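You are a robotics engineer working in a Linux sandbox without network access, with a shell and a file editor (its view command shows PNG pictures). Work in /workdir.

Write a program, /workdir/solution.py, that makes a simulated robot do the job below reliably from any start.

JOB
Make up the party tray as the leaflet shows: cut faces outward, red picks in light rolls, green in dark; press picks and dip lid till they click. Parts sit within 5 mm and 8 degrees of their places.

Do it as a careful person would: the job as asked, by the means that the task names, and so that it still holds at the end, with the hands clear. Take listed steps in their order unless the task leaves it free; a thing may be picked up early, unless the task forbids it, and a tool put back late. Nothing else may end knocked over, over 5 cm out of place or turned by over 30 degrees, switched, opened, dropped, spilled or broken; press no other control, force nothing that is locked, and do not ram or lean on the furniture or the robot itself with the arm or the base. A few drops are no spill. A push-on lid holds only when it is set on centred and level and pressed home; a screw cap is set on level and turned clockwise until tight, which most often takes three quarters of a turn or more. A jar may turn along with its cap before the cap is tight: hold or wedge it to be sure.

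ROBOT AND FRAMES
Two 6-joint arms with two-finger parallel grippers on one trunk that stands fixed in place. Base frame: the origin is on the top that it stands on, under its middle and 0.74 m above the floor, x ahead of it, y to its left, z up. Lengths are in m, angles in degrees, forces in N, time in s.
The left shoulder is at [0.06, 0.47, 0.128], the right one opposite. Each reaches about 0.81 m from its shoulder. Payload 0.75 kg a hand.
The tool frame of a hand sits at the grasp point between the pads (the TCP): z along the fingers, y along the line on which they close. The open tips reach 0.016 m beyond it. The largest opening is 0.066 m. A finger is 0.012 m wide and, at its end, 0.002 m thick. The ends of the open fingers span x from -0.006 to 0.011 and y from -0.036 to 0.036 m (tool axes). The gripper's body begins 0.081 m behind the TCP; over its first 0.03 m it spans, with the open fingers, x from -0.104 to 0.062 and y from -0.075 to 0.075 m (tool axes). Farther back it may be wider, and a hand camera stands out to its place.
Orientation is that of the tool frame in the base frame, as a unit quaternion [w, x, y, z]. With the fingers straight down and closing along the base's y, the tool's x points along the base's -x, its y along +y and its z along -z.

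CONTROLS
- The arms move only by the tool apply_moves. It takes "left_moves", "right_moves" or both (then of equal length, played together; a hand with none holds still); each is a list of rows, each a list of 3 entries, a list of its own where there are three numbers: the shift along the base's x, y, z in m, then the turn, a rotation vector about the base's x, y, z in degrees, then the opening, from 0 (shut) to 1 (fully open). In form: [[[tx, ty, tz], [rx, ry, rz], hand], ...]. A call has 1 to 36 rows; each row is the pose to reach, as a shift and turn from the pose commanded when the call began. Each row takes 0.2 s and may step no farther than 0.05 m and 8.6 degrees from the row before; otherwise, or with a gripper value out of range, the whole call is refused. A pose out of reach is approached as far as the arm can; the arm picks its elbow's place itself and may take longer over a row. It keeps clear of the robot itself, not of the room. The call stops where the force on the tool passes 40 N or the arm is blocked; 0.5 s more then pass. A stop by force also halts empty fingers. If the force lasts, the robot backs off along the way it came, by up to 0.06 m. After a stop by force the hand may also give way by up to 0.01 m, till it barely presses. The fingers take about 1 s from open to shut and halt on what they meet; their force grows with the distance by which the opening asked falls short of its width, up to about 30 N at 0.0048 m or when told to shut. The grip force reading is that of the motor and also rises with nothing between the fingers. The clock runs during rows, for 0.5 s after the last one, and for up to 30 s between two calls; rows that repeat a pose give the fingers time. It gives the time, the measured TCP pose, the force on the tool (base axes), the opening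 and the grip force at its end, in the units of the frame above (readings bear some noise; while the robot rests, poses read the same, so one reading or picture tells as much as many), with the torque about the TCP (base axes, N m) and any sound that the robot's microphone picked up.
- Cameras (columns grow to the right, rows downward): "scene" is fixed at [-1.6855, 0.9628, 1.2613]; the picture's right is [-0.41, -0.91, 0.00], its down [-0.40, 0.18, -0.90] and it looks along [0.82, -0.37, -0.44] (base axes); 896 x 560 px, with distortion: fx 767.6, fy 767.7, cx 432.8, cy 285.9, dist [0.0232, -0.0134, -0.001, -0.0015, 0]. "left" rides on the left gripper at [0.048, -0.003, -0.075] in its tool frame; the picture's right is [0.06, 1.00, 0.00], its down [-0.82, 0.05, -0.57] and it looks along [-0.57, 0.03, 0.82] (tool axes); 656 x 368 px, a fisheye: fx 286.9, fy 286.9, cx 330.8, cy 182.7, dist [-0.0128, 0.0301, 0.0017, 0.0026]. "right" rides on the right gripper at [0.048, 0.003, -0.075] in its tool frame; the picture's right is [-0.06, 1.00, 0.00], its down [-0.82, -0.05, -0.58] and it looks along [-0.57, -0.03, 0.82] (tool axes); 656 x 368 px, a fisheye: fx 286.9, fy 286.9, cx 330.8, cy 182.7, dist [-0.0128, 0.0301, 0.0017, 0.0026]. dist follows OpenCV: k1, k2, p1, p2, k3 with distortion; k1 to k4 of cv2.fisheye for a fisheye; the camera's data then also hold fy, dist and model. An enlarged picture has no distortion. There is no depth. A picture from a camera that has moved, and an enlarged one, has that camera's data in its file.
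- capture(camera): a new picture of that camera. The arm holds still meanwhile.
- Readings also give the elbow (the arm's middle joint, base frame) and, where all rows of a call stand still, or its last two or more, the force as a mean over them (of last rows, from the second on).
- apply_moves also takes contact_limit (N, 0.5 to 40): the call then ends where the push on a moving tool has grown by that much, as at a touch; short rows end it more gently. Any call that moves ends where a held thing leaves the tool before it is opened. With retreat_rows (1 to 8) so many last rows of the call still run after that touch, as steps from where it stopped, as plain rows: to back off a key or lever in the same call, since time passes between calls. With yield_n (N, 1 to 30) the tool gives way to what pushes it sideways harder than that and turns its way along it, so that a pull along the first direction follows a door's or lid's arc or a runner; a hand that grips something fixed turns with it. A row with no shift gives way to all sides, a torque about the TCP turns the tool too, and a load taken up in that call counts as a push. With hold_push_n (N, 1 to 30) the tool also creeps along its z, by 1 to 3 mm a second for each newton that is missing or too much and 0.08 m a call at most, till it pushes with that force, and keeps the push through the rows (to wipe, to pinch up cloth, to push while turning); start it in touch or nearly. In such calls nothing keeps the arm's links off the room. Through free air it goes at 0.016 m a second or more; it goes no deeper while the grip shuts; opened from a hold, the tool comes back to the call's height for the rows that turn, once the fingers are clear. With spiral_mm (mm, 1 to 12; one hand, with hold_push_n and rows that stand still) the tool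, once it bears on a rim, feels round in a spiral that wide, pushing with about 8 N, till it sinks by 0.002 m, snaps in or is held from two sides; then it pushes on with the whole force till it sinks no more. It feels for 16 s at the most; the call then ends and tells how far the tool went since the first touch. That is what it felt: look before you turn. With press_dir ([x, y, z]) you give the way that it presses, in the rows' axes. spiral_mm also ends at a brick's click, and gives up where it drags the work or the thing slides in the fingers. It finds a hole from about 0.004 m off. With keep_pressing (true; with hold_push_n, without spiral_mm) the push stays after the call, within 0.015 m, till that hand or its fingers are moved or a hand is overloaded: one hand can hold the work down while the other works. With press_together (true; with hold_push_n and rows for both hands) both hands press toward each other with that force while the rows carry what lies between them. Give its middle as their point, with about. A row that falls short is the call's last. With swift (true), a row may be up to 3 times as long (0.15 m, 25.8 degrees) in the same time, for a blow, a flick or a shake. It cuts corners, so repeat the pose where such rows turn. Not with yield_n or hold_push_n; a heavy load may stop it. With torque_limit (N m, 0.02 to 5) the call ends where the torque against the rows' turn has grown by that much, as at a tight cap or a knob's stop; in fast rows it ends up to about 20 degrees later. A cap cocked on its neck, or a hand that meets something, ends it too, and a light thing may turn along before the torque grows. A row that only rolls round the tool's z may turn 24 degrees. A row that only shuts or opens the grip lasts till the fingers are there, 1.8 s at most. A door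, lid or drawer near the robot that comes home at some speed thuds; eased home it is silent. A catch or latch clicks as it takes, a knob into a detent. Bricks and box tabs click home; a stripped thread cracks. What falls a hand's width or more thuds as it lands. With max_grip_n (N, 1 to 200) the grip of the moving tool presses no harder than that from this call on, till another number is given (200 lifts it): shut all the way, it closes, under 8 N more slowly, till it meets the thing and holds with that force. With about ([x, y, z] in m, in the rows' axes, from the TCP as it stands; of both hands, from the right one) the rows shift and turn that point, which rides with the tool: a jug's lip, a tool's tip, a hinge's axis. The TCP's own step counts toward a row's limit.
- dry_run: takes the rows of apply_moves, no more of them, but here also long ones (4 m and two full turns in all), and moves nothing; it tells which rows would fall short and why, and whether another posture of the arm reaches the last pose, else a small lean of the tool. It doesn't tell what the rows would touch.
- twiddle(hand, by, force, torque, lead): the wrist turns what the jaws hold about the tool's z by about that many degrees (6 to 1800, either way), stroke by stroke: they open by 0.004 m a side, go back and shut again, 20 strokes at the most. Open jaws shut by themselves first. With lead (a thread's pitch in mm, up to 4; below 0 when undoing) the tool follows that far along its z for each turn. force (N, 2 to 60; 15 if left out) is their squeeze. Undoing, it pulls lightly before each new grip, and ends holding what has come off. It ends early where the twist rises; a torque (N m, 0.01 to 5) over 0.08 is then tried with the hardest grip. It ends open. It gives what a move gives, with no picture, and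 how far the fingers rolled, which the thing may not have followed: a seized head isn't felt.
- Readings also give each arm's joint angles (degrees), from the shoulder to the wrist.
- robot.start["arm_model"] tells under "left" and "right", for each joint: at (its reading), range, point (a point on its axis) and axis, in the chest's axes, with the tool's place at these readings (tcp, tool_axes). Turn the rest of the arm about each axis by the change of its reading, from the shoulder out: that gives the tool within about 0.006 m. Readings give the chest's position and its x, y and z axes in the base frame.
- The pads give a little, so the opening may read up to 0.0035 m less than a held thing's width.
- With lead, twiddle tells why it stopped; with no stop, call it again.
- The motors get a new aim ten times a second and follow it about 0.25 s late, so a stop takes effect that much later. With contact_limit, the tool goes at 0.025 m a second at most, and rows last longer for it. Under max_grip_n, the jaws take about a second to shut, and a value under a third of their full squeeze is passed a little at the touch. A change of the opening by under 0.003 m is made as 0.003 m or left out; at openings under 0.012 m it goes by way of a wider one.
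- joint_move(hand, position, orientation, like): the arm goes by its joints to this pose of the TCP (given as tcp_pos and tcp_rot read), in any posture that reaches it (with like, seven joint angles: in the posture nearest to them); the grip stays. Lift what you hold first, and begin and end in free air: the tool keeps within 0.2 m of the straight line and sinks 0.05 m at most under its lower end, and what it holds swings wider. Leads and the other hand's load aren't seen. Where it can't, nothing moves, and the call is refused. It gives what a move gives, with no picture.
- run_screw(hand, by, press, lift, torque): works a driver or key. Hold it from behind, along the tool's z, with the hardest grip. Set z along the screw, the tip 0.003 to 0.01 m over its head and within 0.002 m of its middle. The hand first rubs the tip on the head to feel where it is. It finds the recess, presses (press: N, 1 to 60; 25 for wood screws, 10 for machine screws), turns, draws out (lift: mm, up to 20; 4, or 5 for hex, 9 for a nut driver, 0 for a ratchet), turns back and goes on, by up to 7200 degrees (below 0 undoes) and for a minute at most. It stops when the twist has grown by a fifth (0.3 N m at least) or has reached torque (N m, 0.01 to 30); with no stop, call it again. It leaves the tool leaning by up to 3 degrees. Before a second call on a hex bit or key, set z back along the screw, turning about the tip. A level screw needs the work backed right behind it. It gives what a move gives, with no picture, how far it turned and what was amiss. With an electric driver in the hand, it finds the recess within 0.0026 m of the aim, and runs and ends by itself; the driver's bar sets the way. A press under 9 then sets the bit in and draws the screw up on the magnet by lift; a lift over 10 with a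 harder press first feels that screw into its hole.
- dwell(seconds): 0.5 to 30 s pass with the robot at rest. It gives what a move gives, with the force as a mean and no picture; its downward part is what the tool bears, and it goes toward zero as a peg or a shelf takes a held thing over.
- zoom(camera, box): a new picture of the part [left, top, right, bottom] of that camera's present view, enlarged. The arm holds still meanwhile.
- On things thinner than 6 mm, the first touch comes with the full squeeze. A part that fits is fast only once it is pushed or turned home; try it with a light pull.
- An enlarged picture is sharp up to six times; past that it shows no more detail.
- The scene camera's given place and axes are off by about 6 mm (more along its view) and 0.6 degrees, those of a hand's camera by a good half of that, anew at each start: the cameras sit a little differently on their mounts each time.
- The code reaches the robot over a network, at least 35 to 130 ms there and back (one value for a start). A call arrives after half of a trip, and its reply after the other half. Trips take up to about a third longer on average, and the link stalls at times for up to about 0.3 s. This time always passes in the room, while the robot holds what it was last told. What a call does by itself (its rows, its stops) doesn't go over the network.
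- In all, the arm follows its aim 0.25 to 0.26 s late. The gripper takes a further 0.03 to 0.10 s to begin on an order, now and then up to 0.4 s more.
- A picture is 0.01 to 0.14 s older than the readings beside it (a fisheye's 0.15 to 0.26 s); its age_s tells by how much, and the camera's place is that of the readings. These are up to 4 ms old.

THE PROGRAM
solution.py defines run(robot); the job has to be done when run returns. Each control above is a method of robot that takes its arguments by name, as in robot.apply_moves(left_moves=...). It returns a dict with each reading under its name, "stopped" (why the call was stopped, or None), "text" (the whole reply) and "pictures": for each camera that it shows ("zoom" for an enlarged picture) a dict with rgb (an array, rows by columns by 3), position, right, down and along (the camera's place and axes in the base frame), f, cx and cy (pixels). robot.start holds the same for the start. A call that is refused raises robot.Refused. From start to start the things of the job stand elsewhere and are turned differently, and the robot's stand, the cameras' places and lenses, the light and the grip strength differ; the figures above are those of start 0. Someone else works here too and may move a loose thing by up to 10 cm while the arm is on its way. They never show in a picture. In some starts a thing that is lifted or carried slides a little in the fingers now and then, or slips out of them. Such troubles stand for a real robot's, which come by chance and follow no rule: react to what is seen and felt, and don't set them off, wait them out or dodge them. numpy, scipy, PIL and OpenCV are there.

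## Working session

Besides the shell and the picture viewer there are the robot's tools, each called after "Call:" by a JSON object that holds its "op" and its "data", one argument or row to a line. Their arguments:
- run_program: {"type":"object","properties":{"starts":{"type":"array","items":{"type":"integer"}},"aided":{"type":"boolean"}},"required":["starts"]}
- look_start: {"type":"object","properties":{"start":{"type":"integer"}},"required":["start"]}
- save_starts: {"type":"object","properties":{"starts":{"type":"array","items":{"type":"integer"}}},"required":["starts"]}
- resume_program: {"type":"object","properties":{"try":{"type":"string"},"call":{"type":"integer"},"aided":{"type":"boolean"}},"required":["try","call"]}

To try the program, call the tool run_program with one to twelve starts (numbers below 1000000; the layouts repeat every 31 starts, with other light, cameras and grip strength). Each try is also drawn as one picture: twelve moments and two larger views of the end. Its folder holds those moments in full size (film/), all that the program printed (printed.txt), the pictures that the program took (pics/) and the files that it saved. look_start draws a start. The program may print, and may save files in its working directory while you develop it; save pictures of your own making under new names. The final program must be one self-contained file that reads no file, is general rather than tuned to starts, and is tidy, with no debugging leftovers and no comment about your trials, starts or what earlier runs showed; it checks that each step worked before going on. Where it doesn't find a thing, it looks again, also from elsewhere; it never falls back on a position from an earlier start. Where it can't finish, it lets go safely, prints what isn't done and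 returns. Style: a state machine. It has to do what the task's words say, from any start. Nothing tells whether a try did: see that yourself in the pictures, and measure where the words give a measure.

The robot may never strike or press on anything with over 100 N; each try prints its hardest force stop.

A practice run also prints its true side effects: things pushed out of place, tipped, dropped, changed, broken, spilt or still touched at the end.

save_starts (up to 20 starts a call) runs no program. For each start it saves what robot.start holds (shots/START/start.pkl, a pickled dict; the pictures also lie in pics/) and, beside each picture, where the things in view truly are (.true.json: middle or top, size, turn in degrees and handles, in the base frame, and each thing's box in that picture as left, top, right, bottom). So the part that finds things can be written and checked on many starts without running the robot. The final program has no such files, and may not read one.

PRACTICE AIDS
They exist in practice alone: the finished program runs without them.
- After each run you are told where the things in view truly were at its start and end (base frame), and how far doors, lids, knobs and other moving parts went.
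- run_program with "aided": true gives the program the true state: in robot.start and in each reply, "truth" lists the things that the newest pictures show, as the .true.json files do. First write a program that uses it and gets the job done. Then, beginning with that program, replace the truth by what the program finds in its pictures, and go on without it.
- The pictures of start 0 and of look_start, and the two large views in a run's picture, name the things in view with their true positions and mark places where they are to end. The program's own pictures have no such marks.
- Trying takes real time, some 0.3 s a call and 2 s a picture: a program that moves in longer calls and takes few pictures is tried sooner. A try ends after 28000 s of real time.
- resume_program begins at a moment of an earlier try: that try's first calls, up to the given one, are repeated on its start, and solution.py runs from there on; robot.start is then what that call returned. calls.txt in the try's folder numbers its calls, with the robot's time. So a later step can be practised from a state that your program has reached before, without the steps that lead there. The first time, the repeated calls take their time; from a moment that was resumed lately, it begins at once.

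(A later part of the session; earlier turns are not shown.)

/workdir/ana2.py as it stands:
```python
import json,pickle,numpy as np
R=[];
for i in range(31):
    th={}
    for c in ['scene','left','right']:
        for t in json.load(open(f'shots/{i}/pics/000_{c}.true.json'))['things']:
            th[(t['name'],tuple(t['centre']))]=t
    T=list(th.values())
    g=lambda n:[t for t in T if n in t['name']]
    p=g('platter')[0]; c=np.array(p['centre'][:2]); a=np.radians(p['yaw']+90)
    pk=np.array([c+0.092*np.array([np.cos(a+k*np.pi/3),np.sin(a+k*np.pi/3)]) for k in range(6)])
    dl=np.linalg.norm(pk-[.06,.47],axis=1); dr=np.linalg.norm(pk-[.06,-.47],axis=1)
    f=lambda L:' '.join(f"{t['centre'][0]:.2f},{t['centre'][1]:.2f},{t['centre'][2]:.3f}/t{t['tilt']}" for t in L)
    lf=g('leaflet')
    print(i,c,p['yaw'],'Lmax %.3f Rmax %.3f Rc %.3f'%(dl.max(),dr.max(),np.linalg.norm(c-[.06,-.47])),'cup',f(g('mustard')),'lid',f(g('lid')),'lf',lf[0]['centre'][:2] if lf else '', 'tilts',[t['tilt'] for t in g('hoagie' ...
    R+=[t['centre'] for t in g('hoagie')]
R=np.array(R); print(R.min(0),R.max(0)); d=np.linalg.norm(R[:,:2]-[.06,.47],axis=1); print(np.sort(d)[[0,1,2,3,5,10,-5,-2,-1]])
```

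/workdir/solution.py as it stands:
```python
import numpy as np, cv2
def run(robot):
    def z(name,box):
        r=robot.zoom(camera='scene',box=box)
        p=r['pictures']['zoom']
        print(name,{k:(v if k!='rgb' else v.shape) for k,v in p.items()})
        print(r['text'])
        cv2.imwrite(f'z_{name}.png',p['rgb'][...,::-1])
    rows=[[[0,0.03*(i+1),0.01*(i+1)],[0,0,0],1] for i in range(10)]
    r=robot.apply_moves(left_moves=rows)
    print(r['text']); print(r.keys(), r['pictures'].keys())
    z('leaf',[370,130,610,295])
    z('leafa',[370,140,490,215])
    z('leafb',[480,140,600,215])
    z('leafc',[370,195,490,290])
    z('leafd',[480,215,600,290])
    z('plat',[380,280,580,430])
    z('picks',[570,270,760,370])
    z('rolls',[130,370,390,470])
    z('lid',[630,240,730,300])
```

View /workdir/v/a.png

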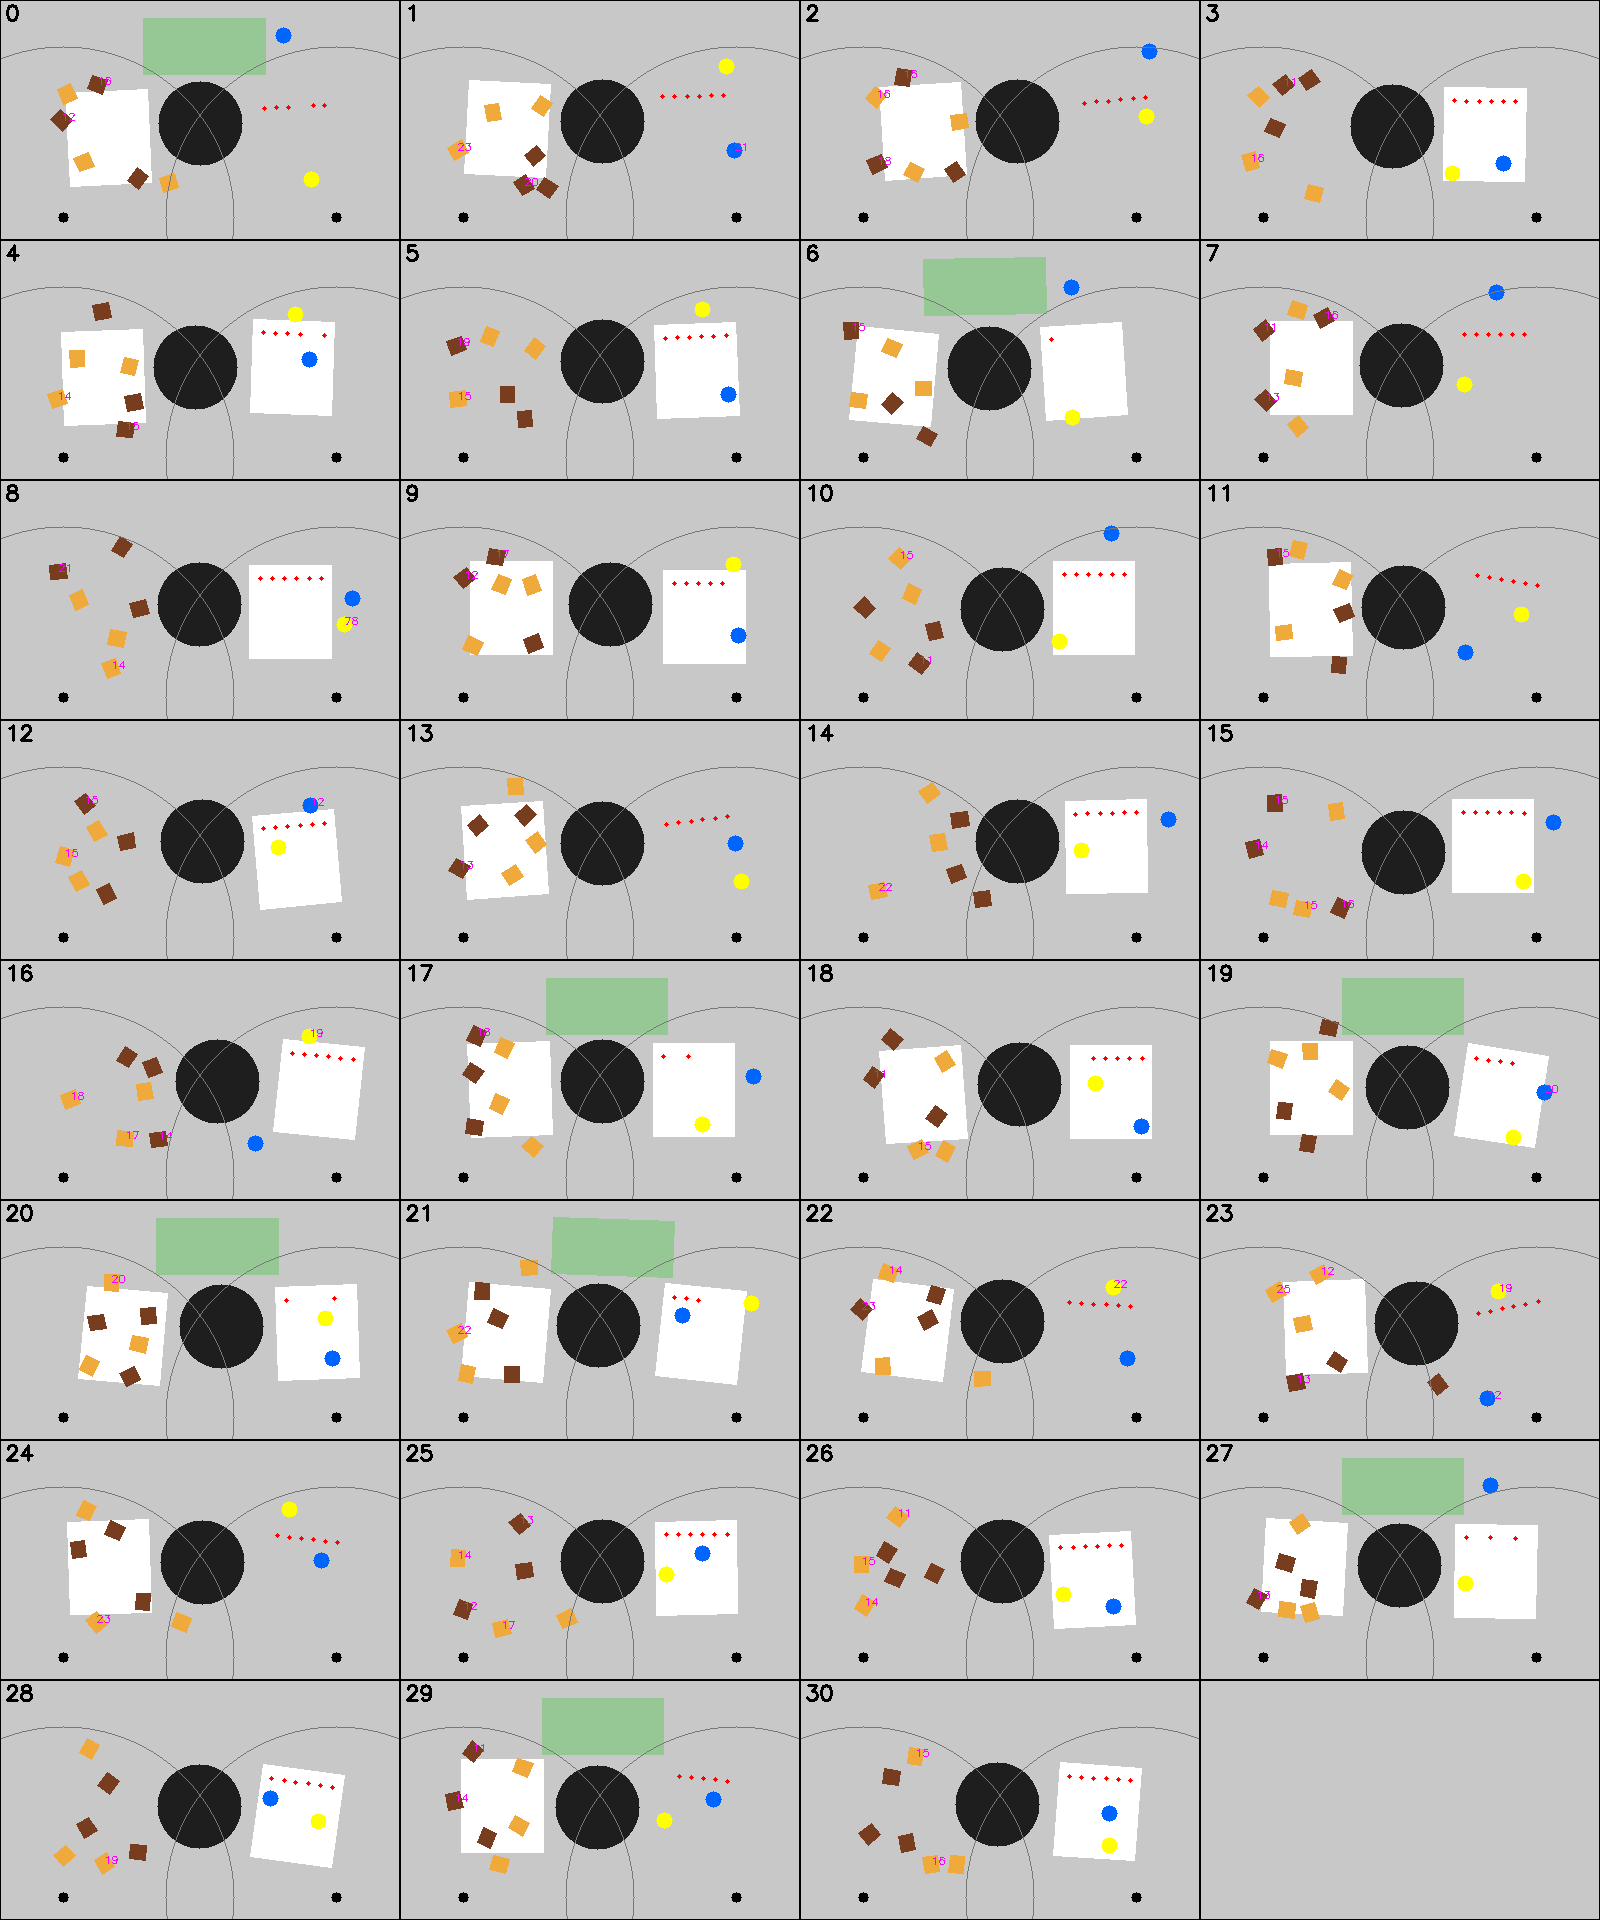

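```bash
mkdir -p /workdir/dev; cd /workdir; cat > dev/base0.py <<'E'
import numpy as np, cv2, pickle, time
from scipy.spatial.transform import Rotation as Rot
def rv(v): return Rot.from_rotvec(v).as_matrix()
def vr(R): return Rot.from_matrix(R).as_rotvec()
def unit(v): v=np.asarray(v,float); return v/np.linalg.norm(v)
def quatR(q): return Rot.from_quat([q[1],q[2],q[3],q[0]]).as_matrix()
def T(R,p):
    M=np.eye(4); M[:3,:3]=R; M[:3,3]=p; return M
DOWN=np.diag([-1.,1,-1])
def orient(yaw,tilt=0):
    "camera behind (at -heading); tilt leans fingers along heading"
    return rv([0,0,np.radians(yaw)])@rv([0,-np.radians(tilt),0])@DOWN
class Arm:
    def __init__(s,robot,side):
        s.robot=robot; s.side=side; s.r=robot.start; s.grip=1.0
    def pose(s): return T(quatR(s.r[s.side+'_tcp_rot']),s.r[s.side+'_tcp_pos'])
    def q(s): return np.array(s.r[s.side+'_joint angles'])
    def rel(s,dp,dr=(0,0,0),grip=None,step=0.04,astep=8,**kw):
        if grip is not None: s.grip=grip
        dp=np.array(dp,float); dr=np.degrees(dr)
        n=int(max(1,np.ceil(np.linalg.norm(dp)/step),np.ceil(np.linalg.norm(dr)/astep)))
        rows=[[(dp*(i+1)/n).tolist(),(dr*(i+1)/n).tolist(),s.grip] for i in range(n)]
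        s.r=s.robot.apply_moves(**{s.side+'_moves':rows},**kw)
        return s.r
    def goto(s,M,it=1,**kw):
        for i in range(it):
            P=s.pose()
            s.rel(M[:3,3]-P[:3,3],vr(M[:3,:3]@P[:3,:3].T),**kw)
        return s.err(M)
    def err(s,M):
        P=s.pose()
        return np.r_[(P[:3,3]-M[:3,3])*1e3,np.degrees(vr(P[:3,:3]@M[:3,:3].T))].round(1)
LOG=[]
def snap(arm,tag,box=None,cam=None):
    cam=cam or arm.side
    r=arm.robot.capture(camera=cam) if box is None else arm.robot.zoom(camera=cam,box=box)
    p=r['pictures'][cam if box is None else 'zoom']
    LOG.append(dict(tag=tag,side=arm.side,cam=cam,pic=p,read={k:v for k,v in arm.r.items() if k not in('pictures','scene','left','right')},r={k:v for k,v in r.items() if k not in('pictures',)}))
    return p
def save(): pickle.dump(LOG,open('log.pkl','wb'))
E
cat > dev/e1.py <<'E'
def run(robot):
    L=Arm(robot,'left');R=Arm(robot,'right')
    f=open('out.txt','w')
    def P(*a): print(*a,file=f,flush=True)
    R.goto(T(orient(0),[0.3,-0.45,0.25]))
    L.r=R.r
    for k,(p,yaw,tilt) in enumerate([([.40,.08,.2],0,0),([.40,.08,.2],-45,0),([.38,.05,.15],-45,15),([.38,.0,.15],-50,30),([.33,.02,.13],-90,10),([.3,.06,.15],-135,0),([.3,.06,.15],-180,0)]):
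        M=T(orient(yaw,tilt),p)
        for it in range(3):
            P(k,it,L.goto(M),L.q(),L.r['left_force'],L.r['stopped'])
        snap(L,f'L{k}')
    snap(L,'z',[228,50,428,250]); P(LOG[-1]['r'], {k:v for k,v in LOG[-1]['pic'].items() if k!='rgb'}); P({k:v for k,v in LOG[-2]['pic'].items() if k!='rgb'},LOG[-2]['r'].keys())
    snap(L,'z',[0,0,200,200]); P({k:v for k,v in LOG[-1]['pic'].items() if k!='rgb'})
    snap(L,'z',[0,0,656,368]); P({k:v for k,v in LOG[-1]['pic'].items() if k!='rgb'})
    L.goto(T(orient(-90),[.33,.1,.15]))
    snap(L,'side',[230,150,530,400],'scene')
    L.goto(T(orient(0),[.33,.1,.15]))
    snap(L,'front',[230,150,530,400],'scene')
    for d in [(0.001,0,0)]*6+[(-0.001,0,0)]*6+[(0,0.001,0)]*6+[(0,-0.001,0)]*6+[(0,0,0.001)]*6+[(0,0,-0.001)]*6:
        a=L.pose(); L.rel(d); P(d,L.err(a),L.r['clock'])
    save()
E
cat dev/base0.py dev/e1.py > solution.py
```

```text
(no output)
```

Call:
{"op": "run_program", "data": {
  "starts": [3]
}}

```text
start 3: the program ran to its end; ended at 61 s after 72 calls; force stops 0; side effects: none; picture: runs/005_start3/film.png
truly, at the start (base frame, m): party platter middle [0.373, 0.026, 0.008], turned -86.0 degrees; ham hoagie portion middle [0.253, 0.515, 0.035], turned -163.0 degrees; turkey hoagie portion middle [0.369, 0.432, 0.038], turned -113.0 degrees; ham hoagie portion middle [0.476, 0.487, 0.038], turned 43.0 degrees; turkey hoagie portion middle [0.517, 0.401, 0.034], turned 131.0 degrees; ham hoagie portion middle [0.143, 0.296, 0.028], turned 74.0 degrees; turkey hoagie portion middle [0.534, 0.313, 0.028], turned -56.0 degrees; honey mustard dip middle [0.211, -0.18, 0.03], turned 39.0 degrees; bead pick middle [0.463, -0.189, 0.046], turned -91.0 degrees; bead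 pick middle [0.462, -0.231, 0.046], turned -91.0 degrees; bead pick middle [0.461, -0.315, 0.046], turned -91.0 degrees; bead pick middle [0.462, -0.273, 0.046], turned -91.0 degrees; bead pick middle [0.461, -0.357, 0.046], turned -91.0 degrees; bead pick middle [0.461, -0.399, 0.046], turned -91.0 degrees; dip lid middle [0.248, -0.357, 0.015], turned 59.0 degrees; cutting board middle [0.346, -0.292, 0.016], turned -91.0 degrees
truly, at the end (base frame, m): party platter middle [0.373, 0.026, 0.008], turned -86.0 degrees; ham hoagie portion middle [0.253, 0.515, 0.035], turned -163.0 degrees; turkey hoagie portion middle [0.369, 0.432, 0.038], turned -113.0 degrees; ham hoagie portion middle [0.476, 0.487, 0.038], turned 43.0 degrees; turkey hoagie portion middle [0.517, 0.401, 0.034], turned 131.0 degrees; ham hoagie portion middle [0.143, 0.296, 0.028], turned 74.0 degrees; turkey hoagie portion middle [0.534, 0.313, 0.028], turned -56.0 degrees; honey mustard dip middle [0.211, -0.18, 0.03], turned 39.0 degrees; bead pick middle [0.463, -0.189, 0.046], turned -91.0 degrees; bead pick middle [0.462, -0.231, 0.046], turned -91.0 degrees; bead pick middle [0.461, -0.315, 0.046], turned -91.0 degrees; bead pick middle [0.462, -0.273, 0.046], turned -91.0 degrees; bead pick middle [0.461, -0.357, 0.046], turned -91.0 degrees; bead pick middle [0.461, -0.399, 0.046], turned -91.0 degrees; dip lid middle [0.248, -0.357, 0.015], turned 59.0 degrees; cutting board middle [0.334, 0.362, 0.005], turned -89.0 degrees
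```

```bash
cd /workdir; cat runs/005_start3/out.txt | cut -c1-420; python3 -c "
import pickle,cv2,numpy as np
L=pickle.load(open('runs/005_start3/log.pkl','rb'))
ims=[l['pic']['rgb'][...,::-1] for l in L]
print([i.shape for i in ims])
f=lambda i:cv2.resize(i,(656,368))
cv2.imwrite('v/a.png',np.vstack([np.hstack([f(i) for i in ims[j:j+2]]) for j in (0,2,4,6,8)]))
cv2.imwrite('v/b.png',np.hstack(ims[-2:]))
"
```

```text
0 0 [-5.5  0.5 -3.7  0.2 -0.1  0.1] [ 49.4  34.5   0.   45.   -0.2 100.6  49.4] [-6.6, 7.1, -3.5] None
0 1 [ 1.7  1.3  1.5  0.  -0.1  0. ] [ 48.7  36.1   0.   41.3   0.  102.7  48.7] [-6.9, 8.8, -4.2] None
0 2 [ 2.6  0.3  0.5  0.  -0.1  0. ] [ 48.7  36.5   0.   40.6   0.  102.9  48.7] [-5.8, 8.4, -5.1] None
1 0 [ 0.1 -1.5  0.5 -0.1  1.   0.2] [ 48.7  37.2   0.   39.4   0.9 104.    4.1] [-7.5, 7.3, -3.3] None
1 1 [  1.9  -1.5 -10.5   0.5   1.   -0.3] [ 48.7  37.4   0.   41.2   0.5 102.5   3.5] [6.9, -9.2, 3.5] None
1 2 [ 2.2  1.3 -3.3  0.4  0.2 -0.1] [ 48.7  36.4   0.   41.6  -0.2 102.5   3.5] [4.9, -5.1, 0.2] None
2 0 [-1.3 -1.2  4.6  0.   0.1 -0.1] [53.7 24.5  0.  70.9 -2.3 69.9  9.1] [6.0, -7.4, 1.0] None
2 1 [-1.4  0.9 -0.5 -0.1 -0.2  0.2] [53.6 24.2  0.  72.6 -2.5 68.3  9.3] [5.2, -8.5, 0.1] None
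2 2 [-1.2  0.8 -0.5 -0.1 -0.2  0.2] [53.6 24.2  0.  72.6 -2.5 68.3  9.3] [5.2, -5.5, 0.3] None
3 0 [ 1.8 -1.9  1.2  0.2  0.3 -0.1] [56.9 24.3  0.  75.7 -4.2 50.7  8.6] [3.9, -5.5, 0.5] None
3 1 [ 0.9  0.6 -4.8  0.1 -0.1 -0.1] [56.9 23.9  0.  77.6 -4.7 49.   8.9] [5.4, -7.4, 0.5] None
3 2 [-0.4  1.1 -1.8  0.1 -0.1 -0.1] [57.  23.5  0.  77.6 -4.7 49.3  9. ] [3.4, -5.3, -1.8] None
4 0 [-0.9  2.4 15.4 -1.5  0.9  0.5] [ 56.3  27.5   0.   67.4   7.1  76.1 -34.3] [-4.8, 6.5, -1.9] None
4 1 [-0.4 -1.1  2.8 -0.3  0.1 -0.1] [ 57.   28.9   0.   67.2   5.8  75.4 -34.3] [-4.1, 4.9, -1.5] None
4 2 [ 0.3 -1.7  1.3 -0.2 -0.  -0.1] [ 57.   29.2   0.   67.2   5.8  75.2 -34.2] [0.8, -0.1, 1.3] None
5 0 [  0.9   0.3 -13.4   0.8   1.1   0.4] [ 59.3  25.2   0.   72.    0.5  84.  -75.4] [4.5, -7.0, 0.1] None
5 1 [-0.2  2.8 -1.6  0.4  0.3 -0.4] [ 59.5  23.8   0.   72.    0.   84.6 -76. ] [1.6, -3.2, -2.1] None
5 2 [-0.9  1.4  1.   0.4 -0.1 -0.5] [ 59.8  23.8   0.   71.5  -0.3  84.9 -75.7] [0.3, 0.0, -2.2] None
6 0 [-2.7 -2.3  6.6 -1.1  1.5  0.5] [  59.3   23.8    0.    70.5    1.8   85.5 -120.5] [-1.1, 2.0, -2.1] None
6 1 [ 2.4 -1.2  5.9 -0.8  0.1 -0. ] [  59.3   23.8    0.    70.5    0.4   84.9 -120.8] [1.2, -2.5, 2.0] None
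6 2 [ 0.1  0.1 -0.8  0.  -0.5 -0.5] [  59.8   23.9    0.    71.7   -0.4   84.2 -120.6] [1.0, -2.6, 2.1] None
{'stopped': None, 'text': '2.90 times; it has an f, cx and cy of its own', '2.90 times; it has an f, cx and cy of its own': ''} {'position': array([0.346 , 0.0625, 0.225 ]), 'right': array([ 0.0553, -0.9985, -0.001 ]), 'down': array([-0.8211, -0.046 ,  0.5689]), 'along': array([-0.568 , -0.0307, -0.8224]), 'f': 832.4, 'cx': 337.9, 'cy': 441.8, 'age_s': 0.198}
{'position': array([0.346 , 0.0625, 0.225 ]), 'right': array([ 5.480e-02, -9.985e-01, -9.000e-04]), 'down': array([-0.821 , -0.0456,  0.569 ]), 'along': array([-0.5682, -0.0305, -0.8223]), 'f': 286.9, 'cx': 330.8, 'cy': 182.7, 'fy': 286.9, 'dist': array([-0.0128,  0.0301,  0.0017,  0.0026]), 'model': 'fisheye', 'age_s': 0.202} dict_keys(['stopped', 'text', 'taken'])
{'position': array([0.346 , 0.0625, 0.225 ]), 'right': array([ 0.0553, -0.9985, -0.001 ]), 'down': array([-0.8211, -0.046 ,  0.5689]), 'along': array([-0.568 , -0.0307, -0.8224]), 'f': 291.6, 'cx': 625.1, 'cy': 625.1, 'age_s': 0.218}
{'position': array([0.346 , 0.0625, 0.225 ]), 'right': array([ 0.0553, -0.9985, -0.001 ]), 'down': array([-0.8211, -0.046 ,  0.5689]), 'along': array([-0.568 , -0.0307, -0.8224]), 'f': 152.9, 'cx': 327.8, 'cy': 327.8, 'age_s': 0.218}
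(0.001, 0, 0) [-0.2  0.   0.7 -0.1 -0.1 -0. ] 32.7
(0.001, 0, 0) [ 0.4 -0.7  0.9 -0.1 -0.  -0. ] 33.5
(0.001, 0, 0) [ 0.6 -0.3  1.1 -0.1 -0.2 -0. ] 34.3
(0.001, 0, 0) [ 1.7  0.5  1.7 -0.1 -0.   0.1] 35.1
(0.001, 0, 0) [0.1 0.  0.  0.  0.  0. ] 35.9
(0.001, 0, 0) [ 1.9 -0.3  2.7 -0.2 -0.1 -0. ] 36.7
(-0.001, 0, 0) [0. 0. 0. 0. 0. 0.] 37.5
(-0.001, 0, 0) [0. 0. 0. 0. 0. 0.] 38.3
(-0.001, 0, 0) [ 0.1 -0.2  0.  -0.1 -0.  -0. ] 39.2
(-0.001, 0, 0) [-0.4  0.2 -0.6  0.1 -0.   0.1] 40.0
(-0.001, 0, 0) [-0.9 -0.6 -0.2  0.1  0.   0. ] 40.8
(-0.001, 0, 0) [-2.1  0.  -2.1  0.2  0.1  0. ] 41.6
(0, 0.001, 0) [-0.3  0.5  0.7  0.   0.   0. ] 42.4
(0, 0.001, 0) [-0.5  0.3 -0.9  0.   0.   0. ] 43.2
(0, 0.001, 0) [-0.3  0.4 -0.4  0.   0.   0. ] 44.0
(0, 0.001, 0) [-0.6  1.3  0.2 -0.1  0.1  0. ] 44.8
(0, 0.001, 0) [-0.4  0.6  0.6  0.   0.  -0.1] 45.5
(0, 0.001, 0) [-0.4  0.4 -0.2  0.   0.   0. ] 46.4
(0, -0.001, 0) [ 0.   0.  -0.1  0.   0.   0. ] 47.2
(0, -0.001, 0) [0. 0. 0. 0. 0. 0.] 48.0
(0, -0.001, 0) [0.  0.1 0.  0.  0.  0. ] 48.8
(0, -0.001, 0) [ 0.7 -0.4  1.2 -0.1 -0.2 -0. ] 49.6
(0, -0.001, 0) [0. 0. 0. 0. 0. 0.] 50.4
(0, -0.001, 0) [ 0.5 -0.7  1.2 -0.1 -0.  -0. ] 51.2
(0, 0, 0.001) [0.1 0.  0.2 0.  0.  0. ] 52.0
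(0, 0, 0.001) [ 0.  -0.5  1.9 -0.1 -0.1  0.1] 52.8
(0, 0, 0.001) [0.1 0.3 0.9 0.1 0.1 0. ] 53.6
(0, 0, 0.001) [ 0.  -0.2  0.9  0.   0.   0. ] 54.4
(0, 0, 0.001) [ 0.3 -0.5  2.1 -0.1 -0.1 -0. ] 55.2
(0, 0, 0.001) [-0.2  0.3  0.   0.1  0.1  0. ] 56.0
(0, 0, -0.001) [0. 0. 0. 0. 0. 0.] 56.8
(0, 0, -0.001) [ 0.2 -0.3  0.5 -0.1 -0.1 -0. ] 57.6
(0, 0, -0.001) [ 0.3 -0.3  0.  -0.1 -0.  -0. ] 58.4
(0, 0, -0.001) [ 0.1 -0.6 -0.7 -0.1 -0.1 -0. ] 59.2
(0, 0, -0.001) [ 0.3 -0.2 -0.7 -0.1 -0.1 -0. ] 60.0
(0, 0, -0.001) [ 0.1 -0.1  0.   0.   0.   0. ] 60.8
[(368, 656, 3), (368, 656, 3), (368, 656, 3), (368, 656, 3), (368, 656, 3), (368, 656, 3), (368, 656, 3), (656, 656, 3), (656, 656, 3), (656, 656, 3), (563, 896, 3), (563, 896, 3)]
```

View /workdir/v/a.png

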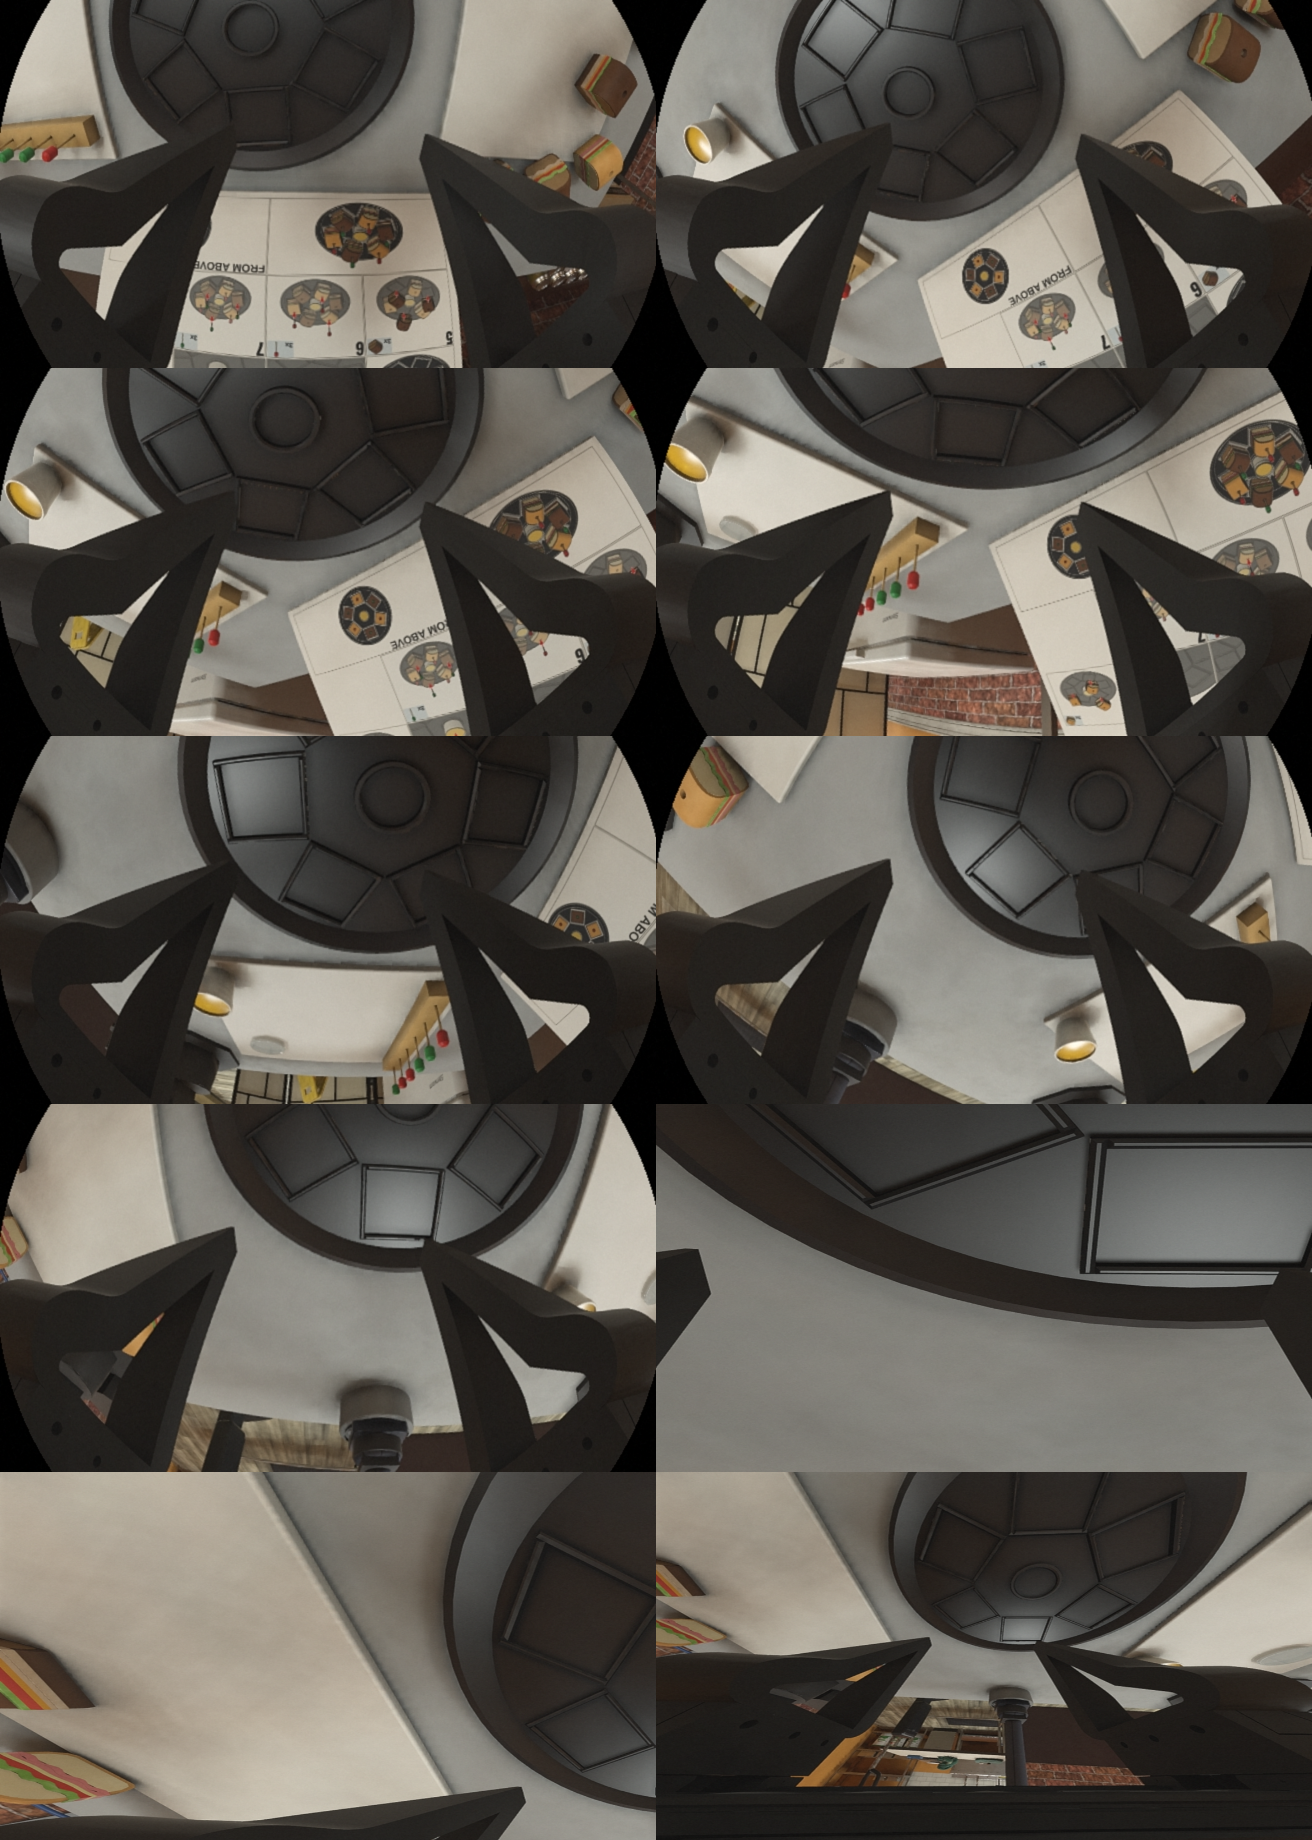

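View /workdir/v/b.png

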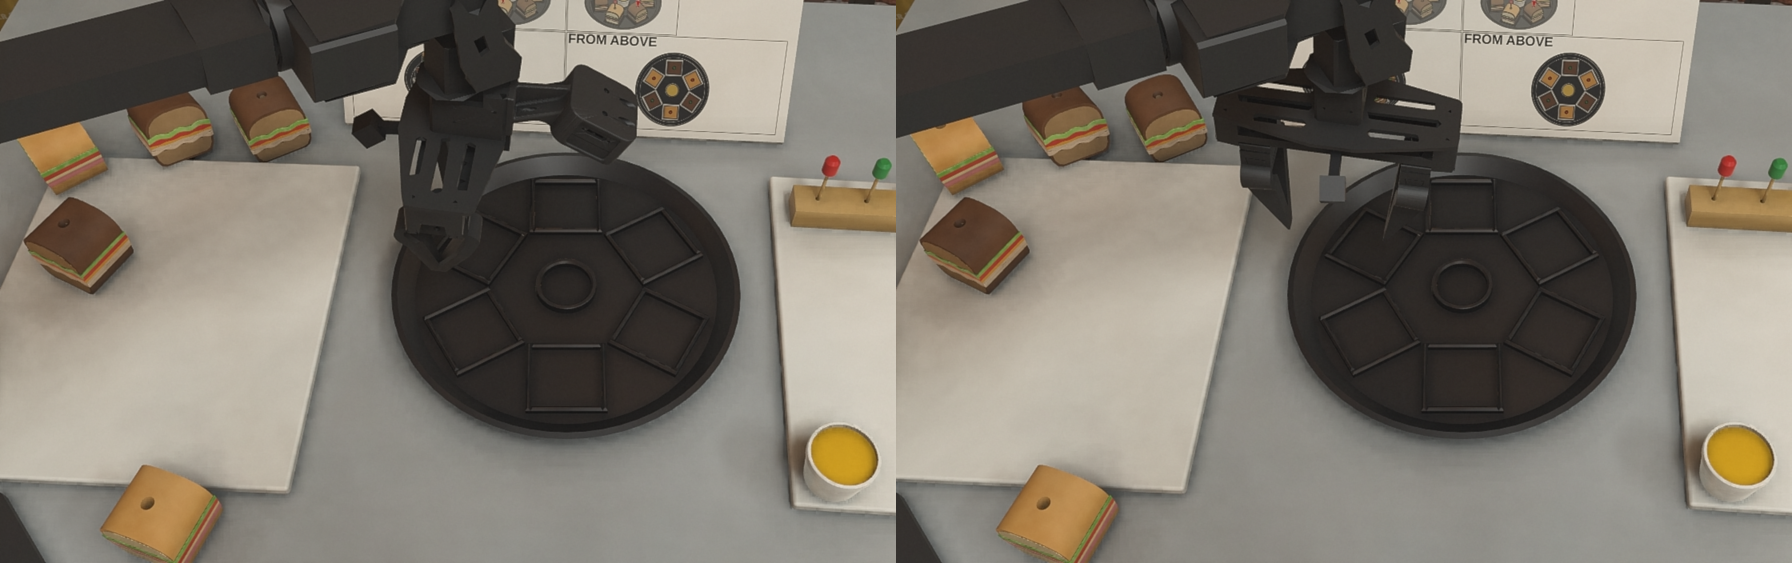

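```bash
cd /workdir
cat > dev/e2.py <<'E'
def box_for(p,pts):
    pts=np.array(pts)-p['position']; x=pts@p['right'];y=pts@p['down'];z=pts@p['along']
    r=np.hypot(x,y);th=np.arctan2(r,z);k=p['dist'];td=th*(1+k[0]*th**2+k[1]*th**4+k[2]*th**6+k[3]*th**8)
    u=p['cx']+p['f']*td*x/r;v=p['cy']+p['f']*td*y/r
    return [int(max(0,u.min())),int(max(0,v.min())),int(min(656,u.max())),int(min(368,v.max()))]
CAM=np.array([.048,0,-.075])
def look(arm,tgt,yaw,tilt,d,rad,tag,off=8):
    Rm=orient(yaw,tilt); a=np.radians(off)
    ray=Rm@np.array([-np.sin(a),0,np.cos(a)])
    cam=np.array(tgt)-d*ray
    M=T(Rm,cam-Rm@CAM)
    assert M[2,3]>.085,(tag,M[2,3])
    arm.goto(M,2)
    p=snap(arm,tag)
    c=np.array(tgt)
    snap(arm,tag+'z',box_for(p,[c+rad*s*p[a] for a in('right','down') for s in(-1,1)]))
def run(robot):
    L=Arm(robot,'left');R=Arm(robot,'right')
    R.goto(T(orient(0),[0.3,-0.35,0.22]))
    L.r=R.r
    L.goto(T(orient(0),[0.3,0.25,0.22]))
    for nm,c in [('dark',[.369,.432,.038]),('light',[.476,.487,.038])]:
        for yaw,tilt in [(-23,0),(-23,30),(-68,30),(-113,30),(22,30),(67,30)] if nm=='dark' else [(43,30),(-2,30),(-47,0),(-47,30)]:
            look(L,c,yaw,tilt,.21,.055,nm,20)
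    L.goto(T(orient(0),[0.3,0.35,0.22]))
    R.r=L.r
    for nm,c,rad in [('cup',[.211,-.18,.03],.045),('lid',[.248,-.357,.015],.045),('pick',[.461,-.315,.055],.05)]:
        for yaw,tilt in [(50,0),(50,25),(5,35)]:
            look(R,c,yaw,tilt,.23,rad,nm,20)
    for yaw,tilt,c in [(50,0,[.373,.026,.004]),(50,25,[.373,.026,.004]),(90,10,[.281,.02,.004]),(0,10,[.281,.02,.004])]:
        look(R,c,yaw,tilt,.22,.05,'plat',20)
    save()
E
cat dev/base0.py dev/e2.py > solution.py
```

```text
(no output)
```

Call:
{"op": "run_program", "data": {
  "starts": [3]
}}

```text
start 3: the program ran to its end; ended at 74 s after 95 calls; force stops 0; side effects: none; picture: runs/006_start3/film.png
truly, at the start (base frame, m): party platter middle [0.373, 0.026, 0.008], turned -86.0 degrees; ham hoagie portion middle [0.253, 0.515, 0.035], turned -163.0 degrees; turkey hoagie portion middle [0.369, 0.432, 0.038], turned -113.0 degrees; ham hoagie portion middle [0.476, 0.487, 0.038], turned 43.0 degrees; turkey hoagie portion middle [0.517, 0.401, 0.034], turned 131.0 degrees; ham hoagie portion middle [0.143, 0.296, 0.028], turned 74.0 degrees; turkey hoagie portion middle [0.534, 0.313, 0.028], turned -56.0 degrees; honey mustard dip middle [0.211, -0.18, 0.03], turned 39.0 degrees; bead pick middle [0.463, -0.189, 0.046], turned -91.0 degrees; bead pick middle [0.462, -0.231, 0.046], turned -91.0 degrees; bead pick middle [0.461, -0.315, 0.046], turned -91.0 degrees; bead pick middle [0.462, -0.273, 0.046], turned -91.0 degrees; bead pick middle [0.461, -0.357, 0.046], turned -91.0 degrees; bead pick middle [0.461, -0.399, 0.046], turned -91.0 degrees; dip lid middle [0.248, -0.357, 0.015], turned 59.0 degrees; cutting board middle [0.346, -0.292, 0.016],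 turned -91.0 degrees
truly, at the end (base frame, m): party platter middle [0.373, 0.026, 0.008], turned -86.0 degrees; ham hoagie portion middle [0.253, 0.515, 0.035], turned -163.0 degrees; turkey hoagie portion middle [0.369, 0.432, 0.038], turned -113.0 degrees; ham hoagie portion middle [0.476, 0.487, 0.038], turned 43.0 degrees; turkey hoagie portion middle [0.517, 0.401, 0.034], turned 131.0 degrees; ham hoagie portion middle [0.143, 0.296, 0.028], turned 74.0 degrees; turkey hoagie portion middle [0.534, 0.313, 0.028], turned -56.0 degrees; honey mustard dip middle [0.211, -0.18, 0.03], turned 39.0 degrees; bead pick middle [0.463, -0.189, 0.046], turned -91.0 degrees; bead pick middle [0.462, -0.231, 0.046], turned -91.0 degrees; bead pick middle [0.461, -0.315, 0.046], turned -91.0 degrees; bead pick middle [0.462, -0.273, 0.046], turned -91.0 degrees; bead pick middle [0.461, -0.357, 0.046], turned -91.0 degrees; bead pick middle [0.461, -0.399, 0.046], turned -91.0 degrees; dip lid middle [0.248, -0.357, 0.015], turned 59.0 degrees; cutting board middle [0.334, 0.362, 0.005], turned -89.0 degrees
```

```bash
cd /workdir; cat > dev/mont.py <<'E'
import cv2,numpy as np
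def mont(ims,n,fn='/workdir/v/a.png',size=None,rgb=True):
    ims=[i if i.ndim==3 else np.dstack([i]*3) for i in ims]
    if size: ims=[cv2.resize(i,size,interpolation=cv2.INTER_AREA) for i in ims]
    ims=list(ims)+[np.zeros_like(ims[0])]*(-len(ims)%n)
    M=np.vstack([np.hstack(ims[j:j+n]) for j in range(0,len(ims),n)])
    cv2.imwrite(fn,M[...,::-1] if rgb else M)
E
cd dev; python3 -c "
from mont import *
import pickle
L=pickle.load(open('../runs/006_start3/log.pkl','rb'))
z=[l['pic']['rgb'][::-1,::-1] for l in L if l['tag'].endswith('z')]
mont(z[:10],4,size=(440,440)); mont(z[10:],5,'/workdir/v/b.png',size=(400,400))
"
```

```text
(no output)
```

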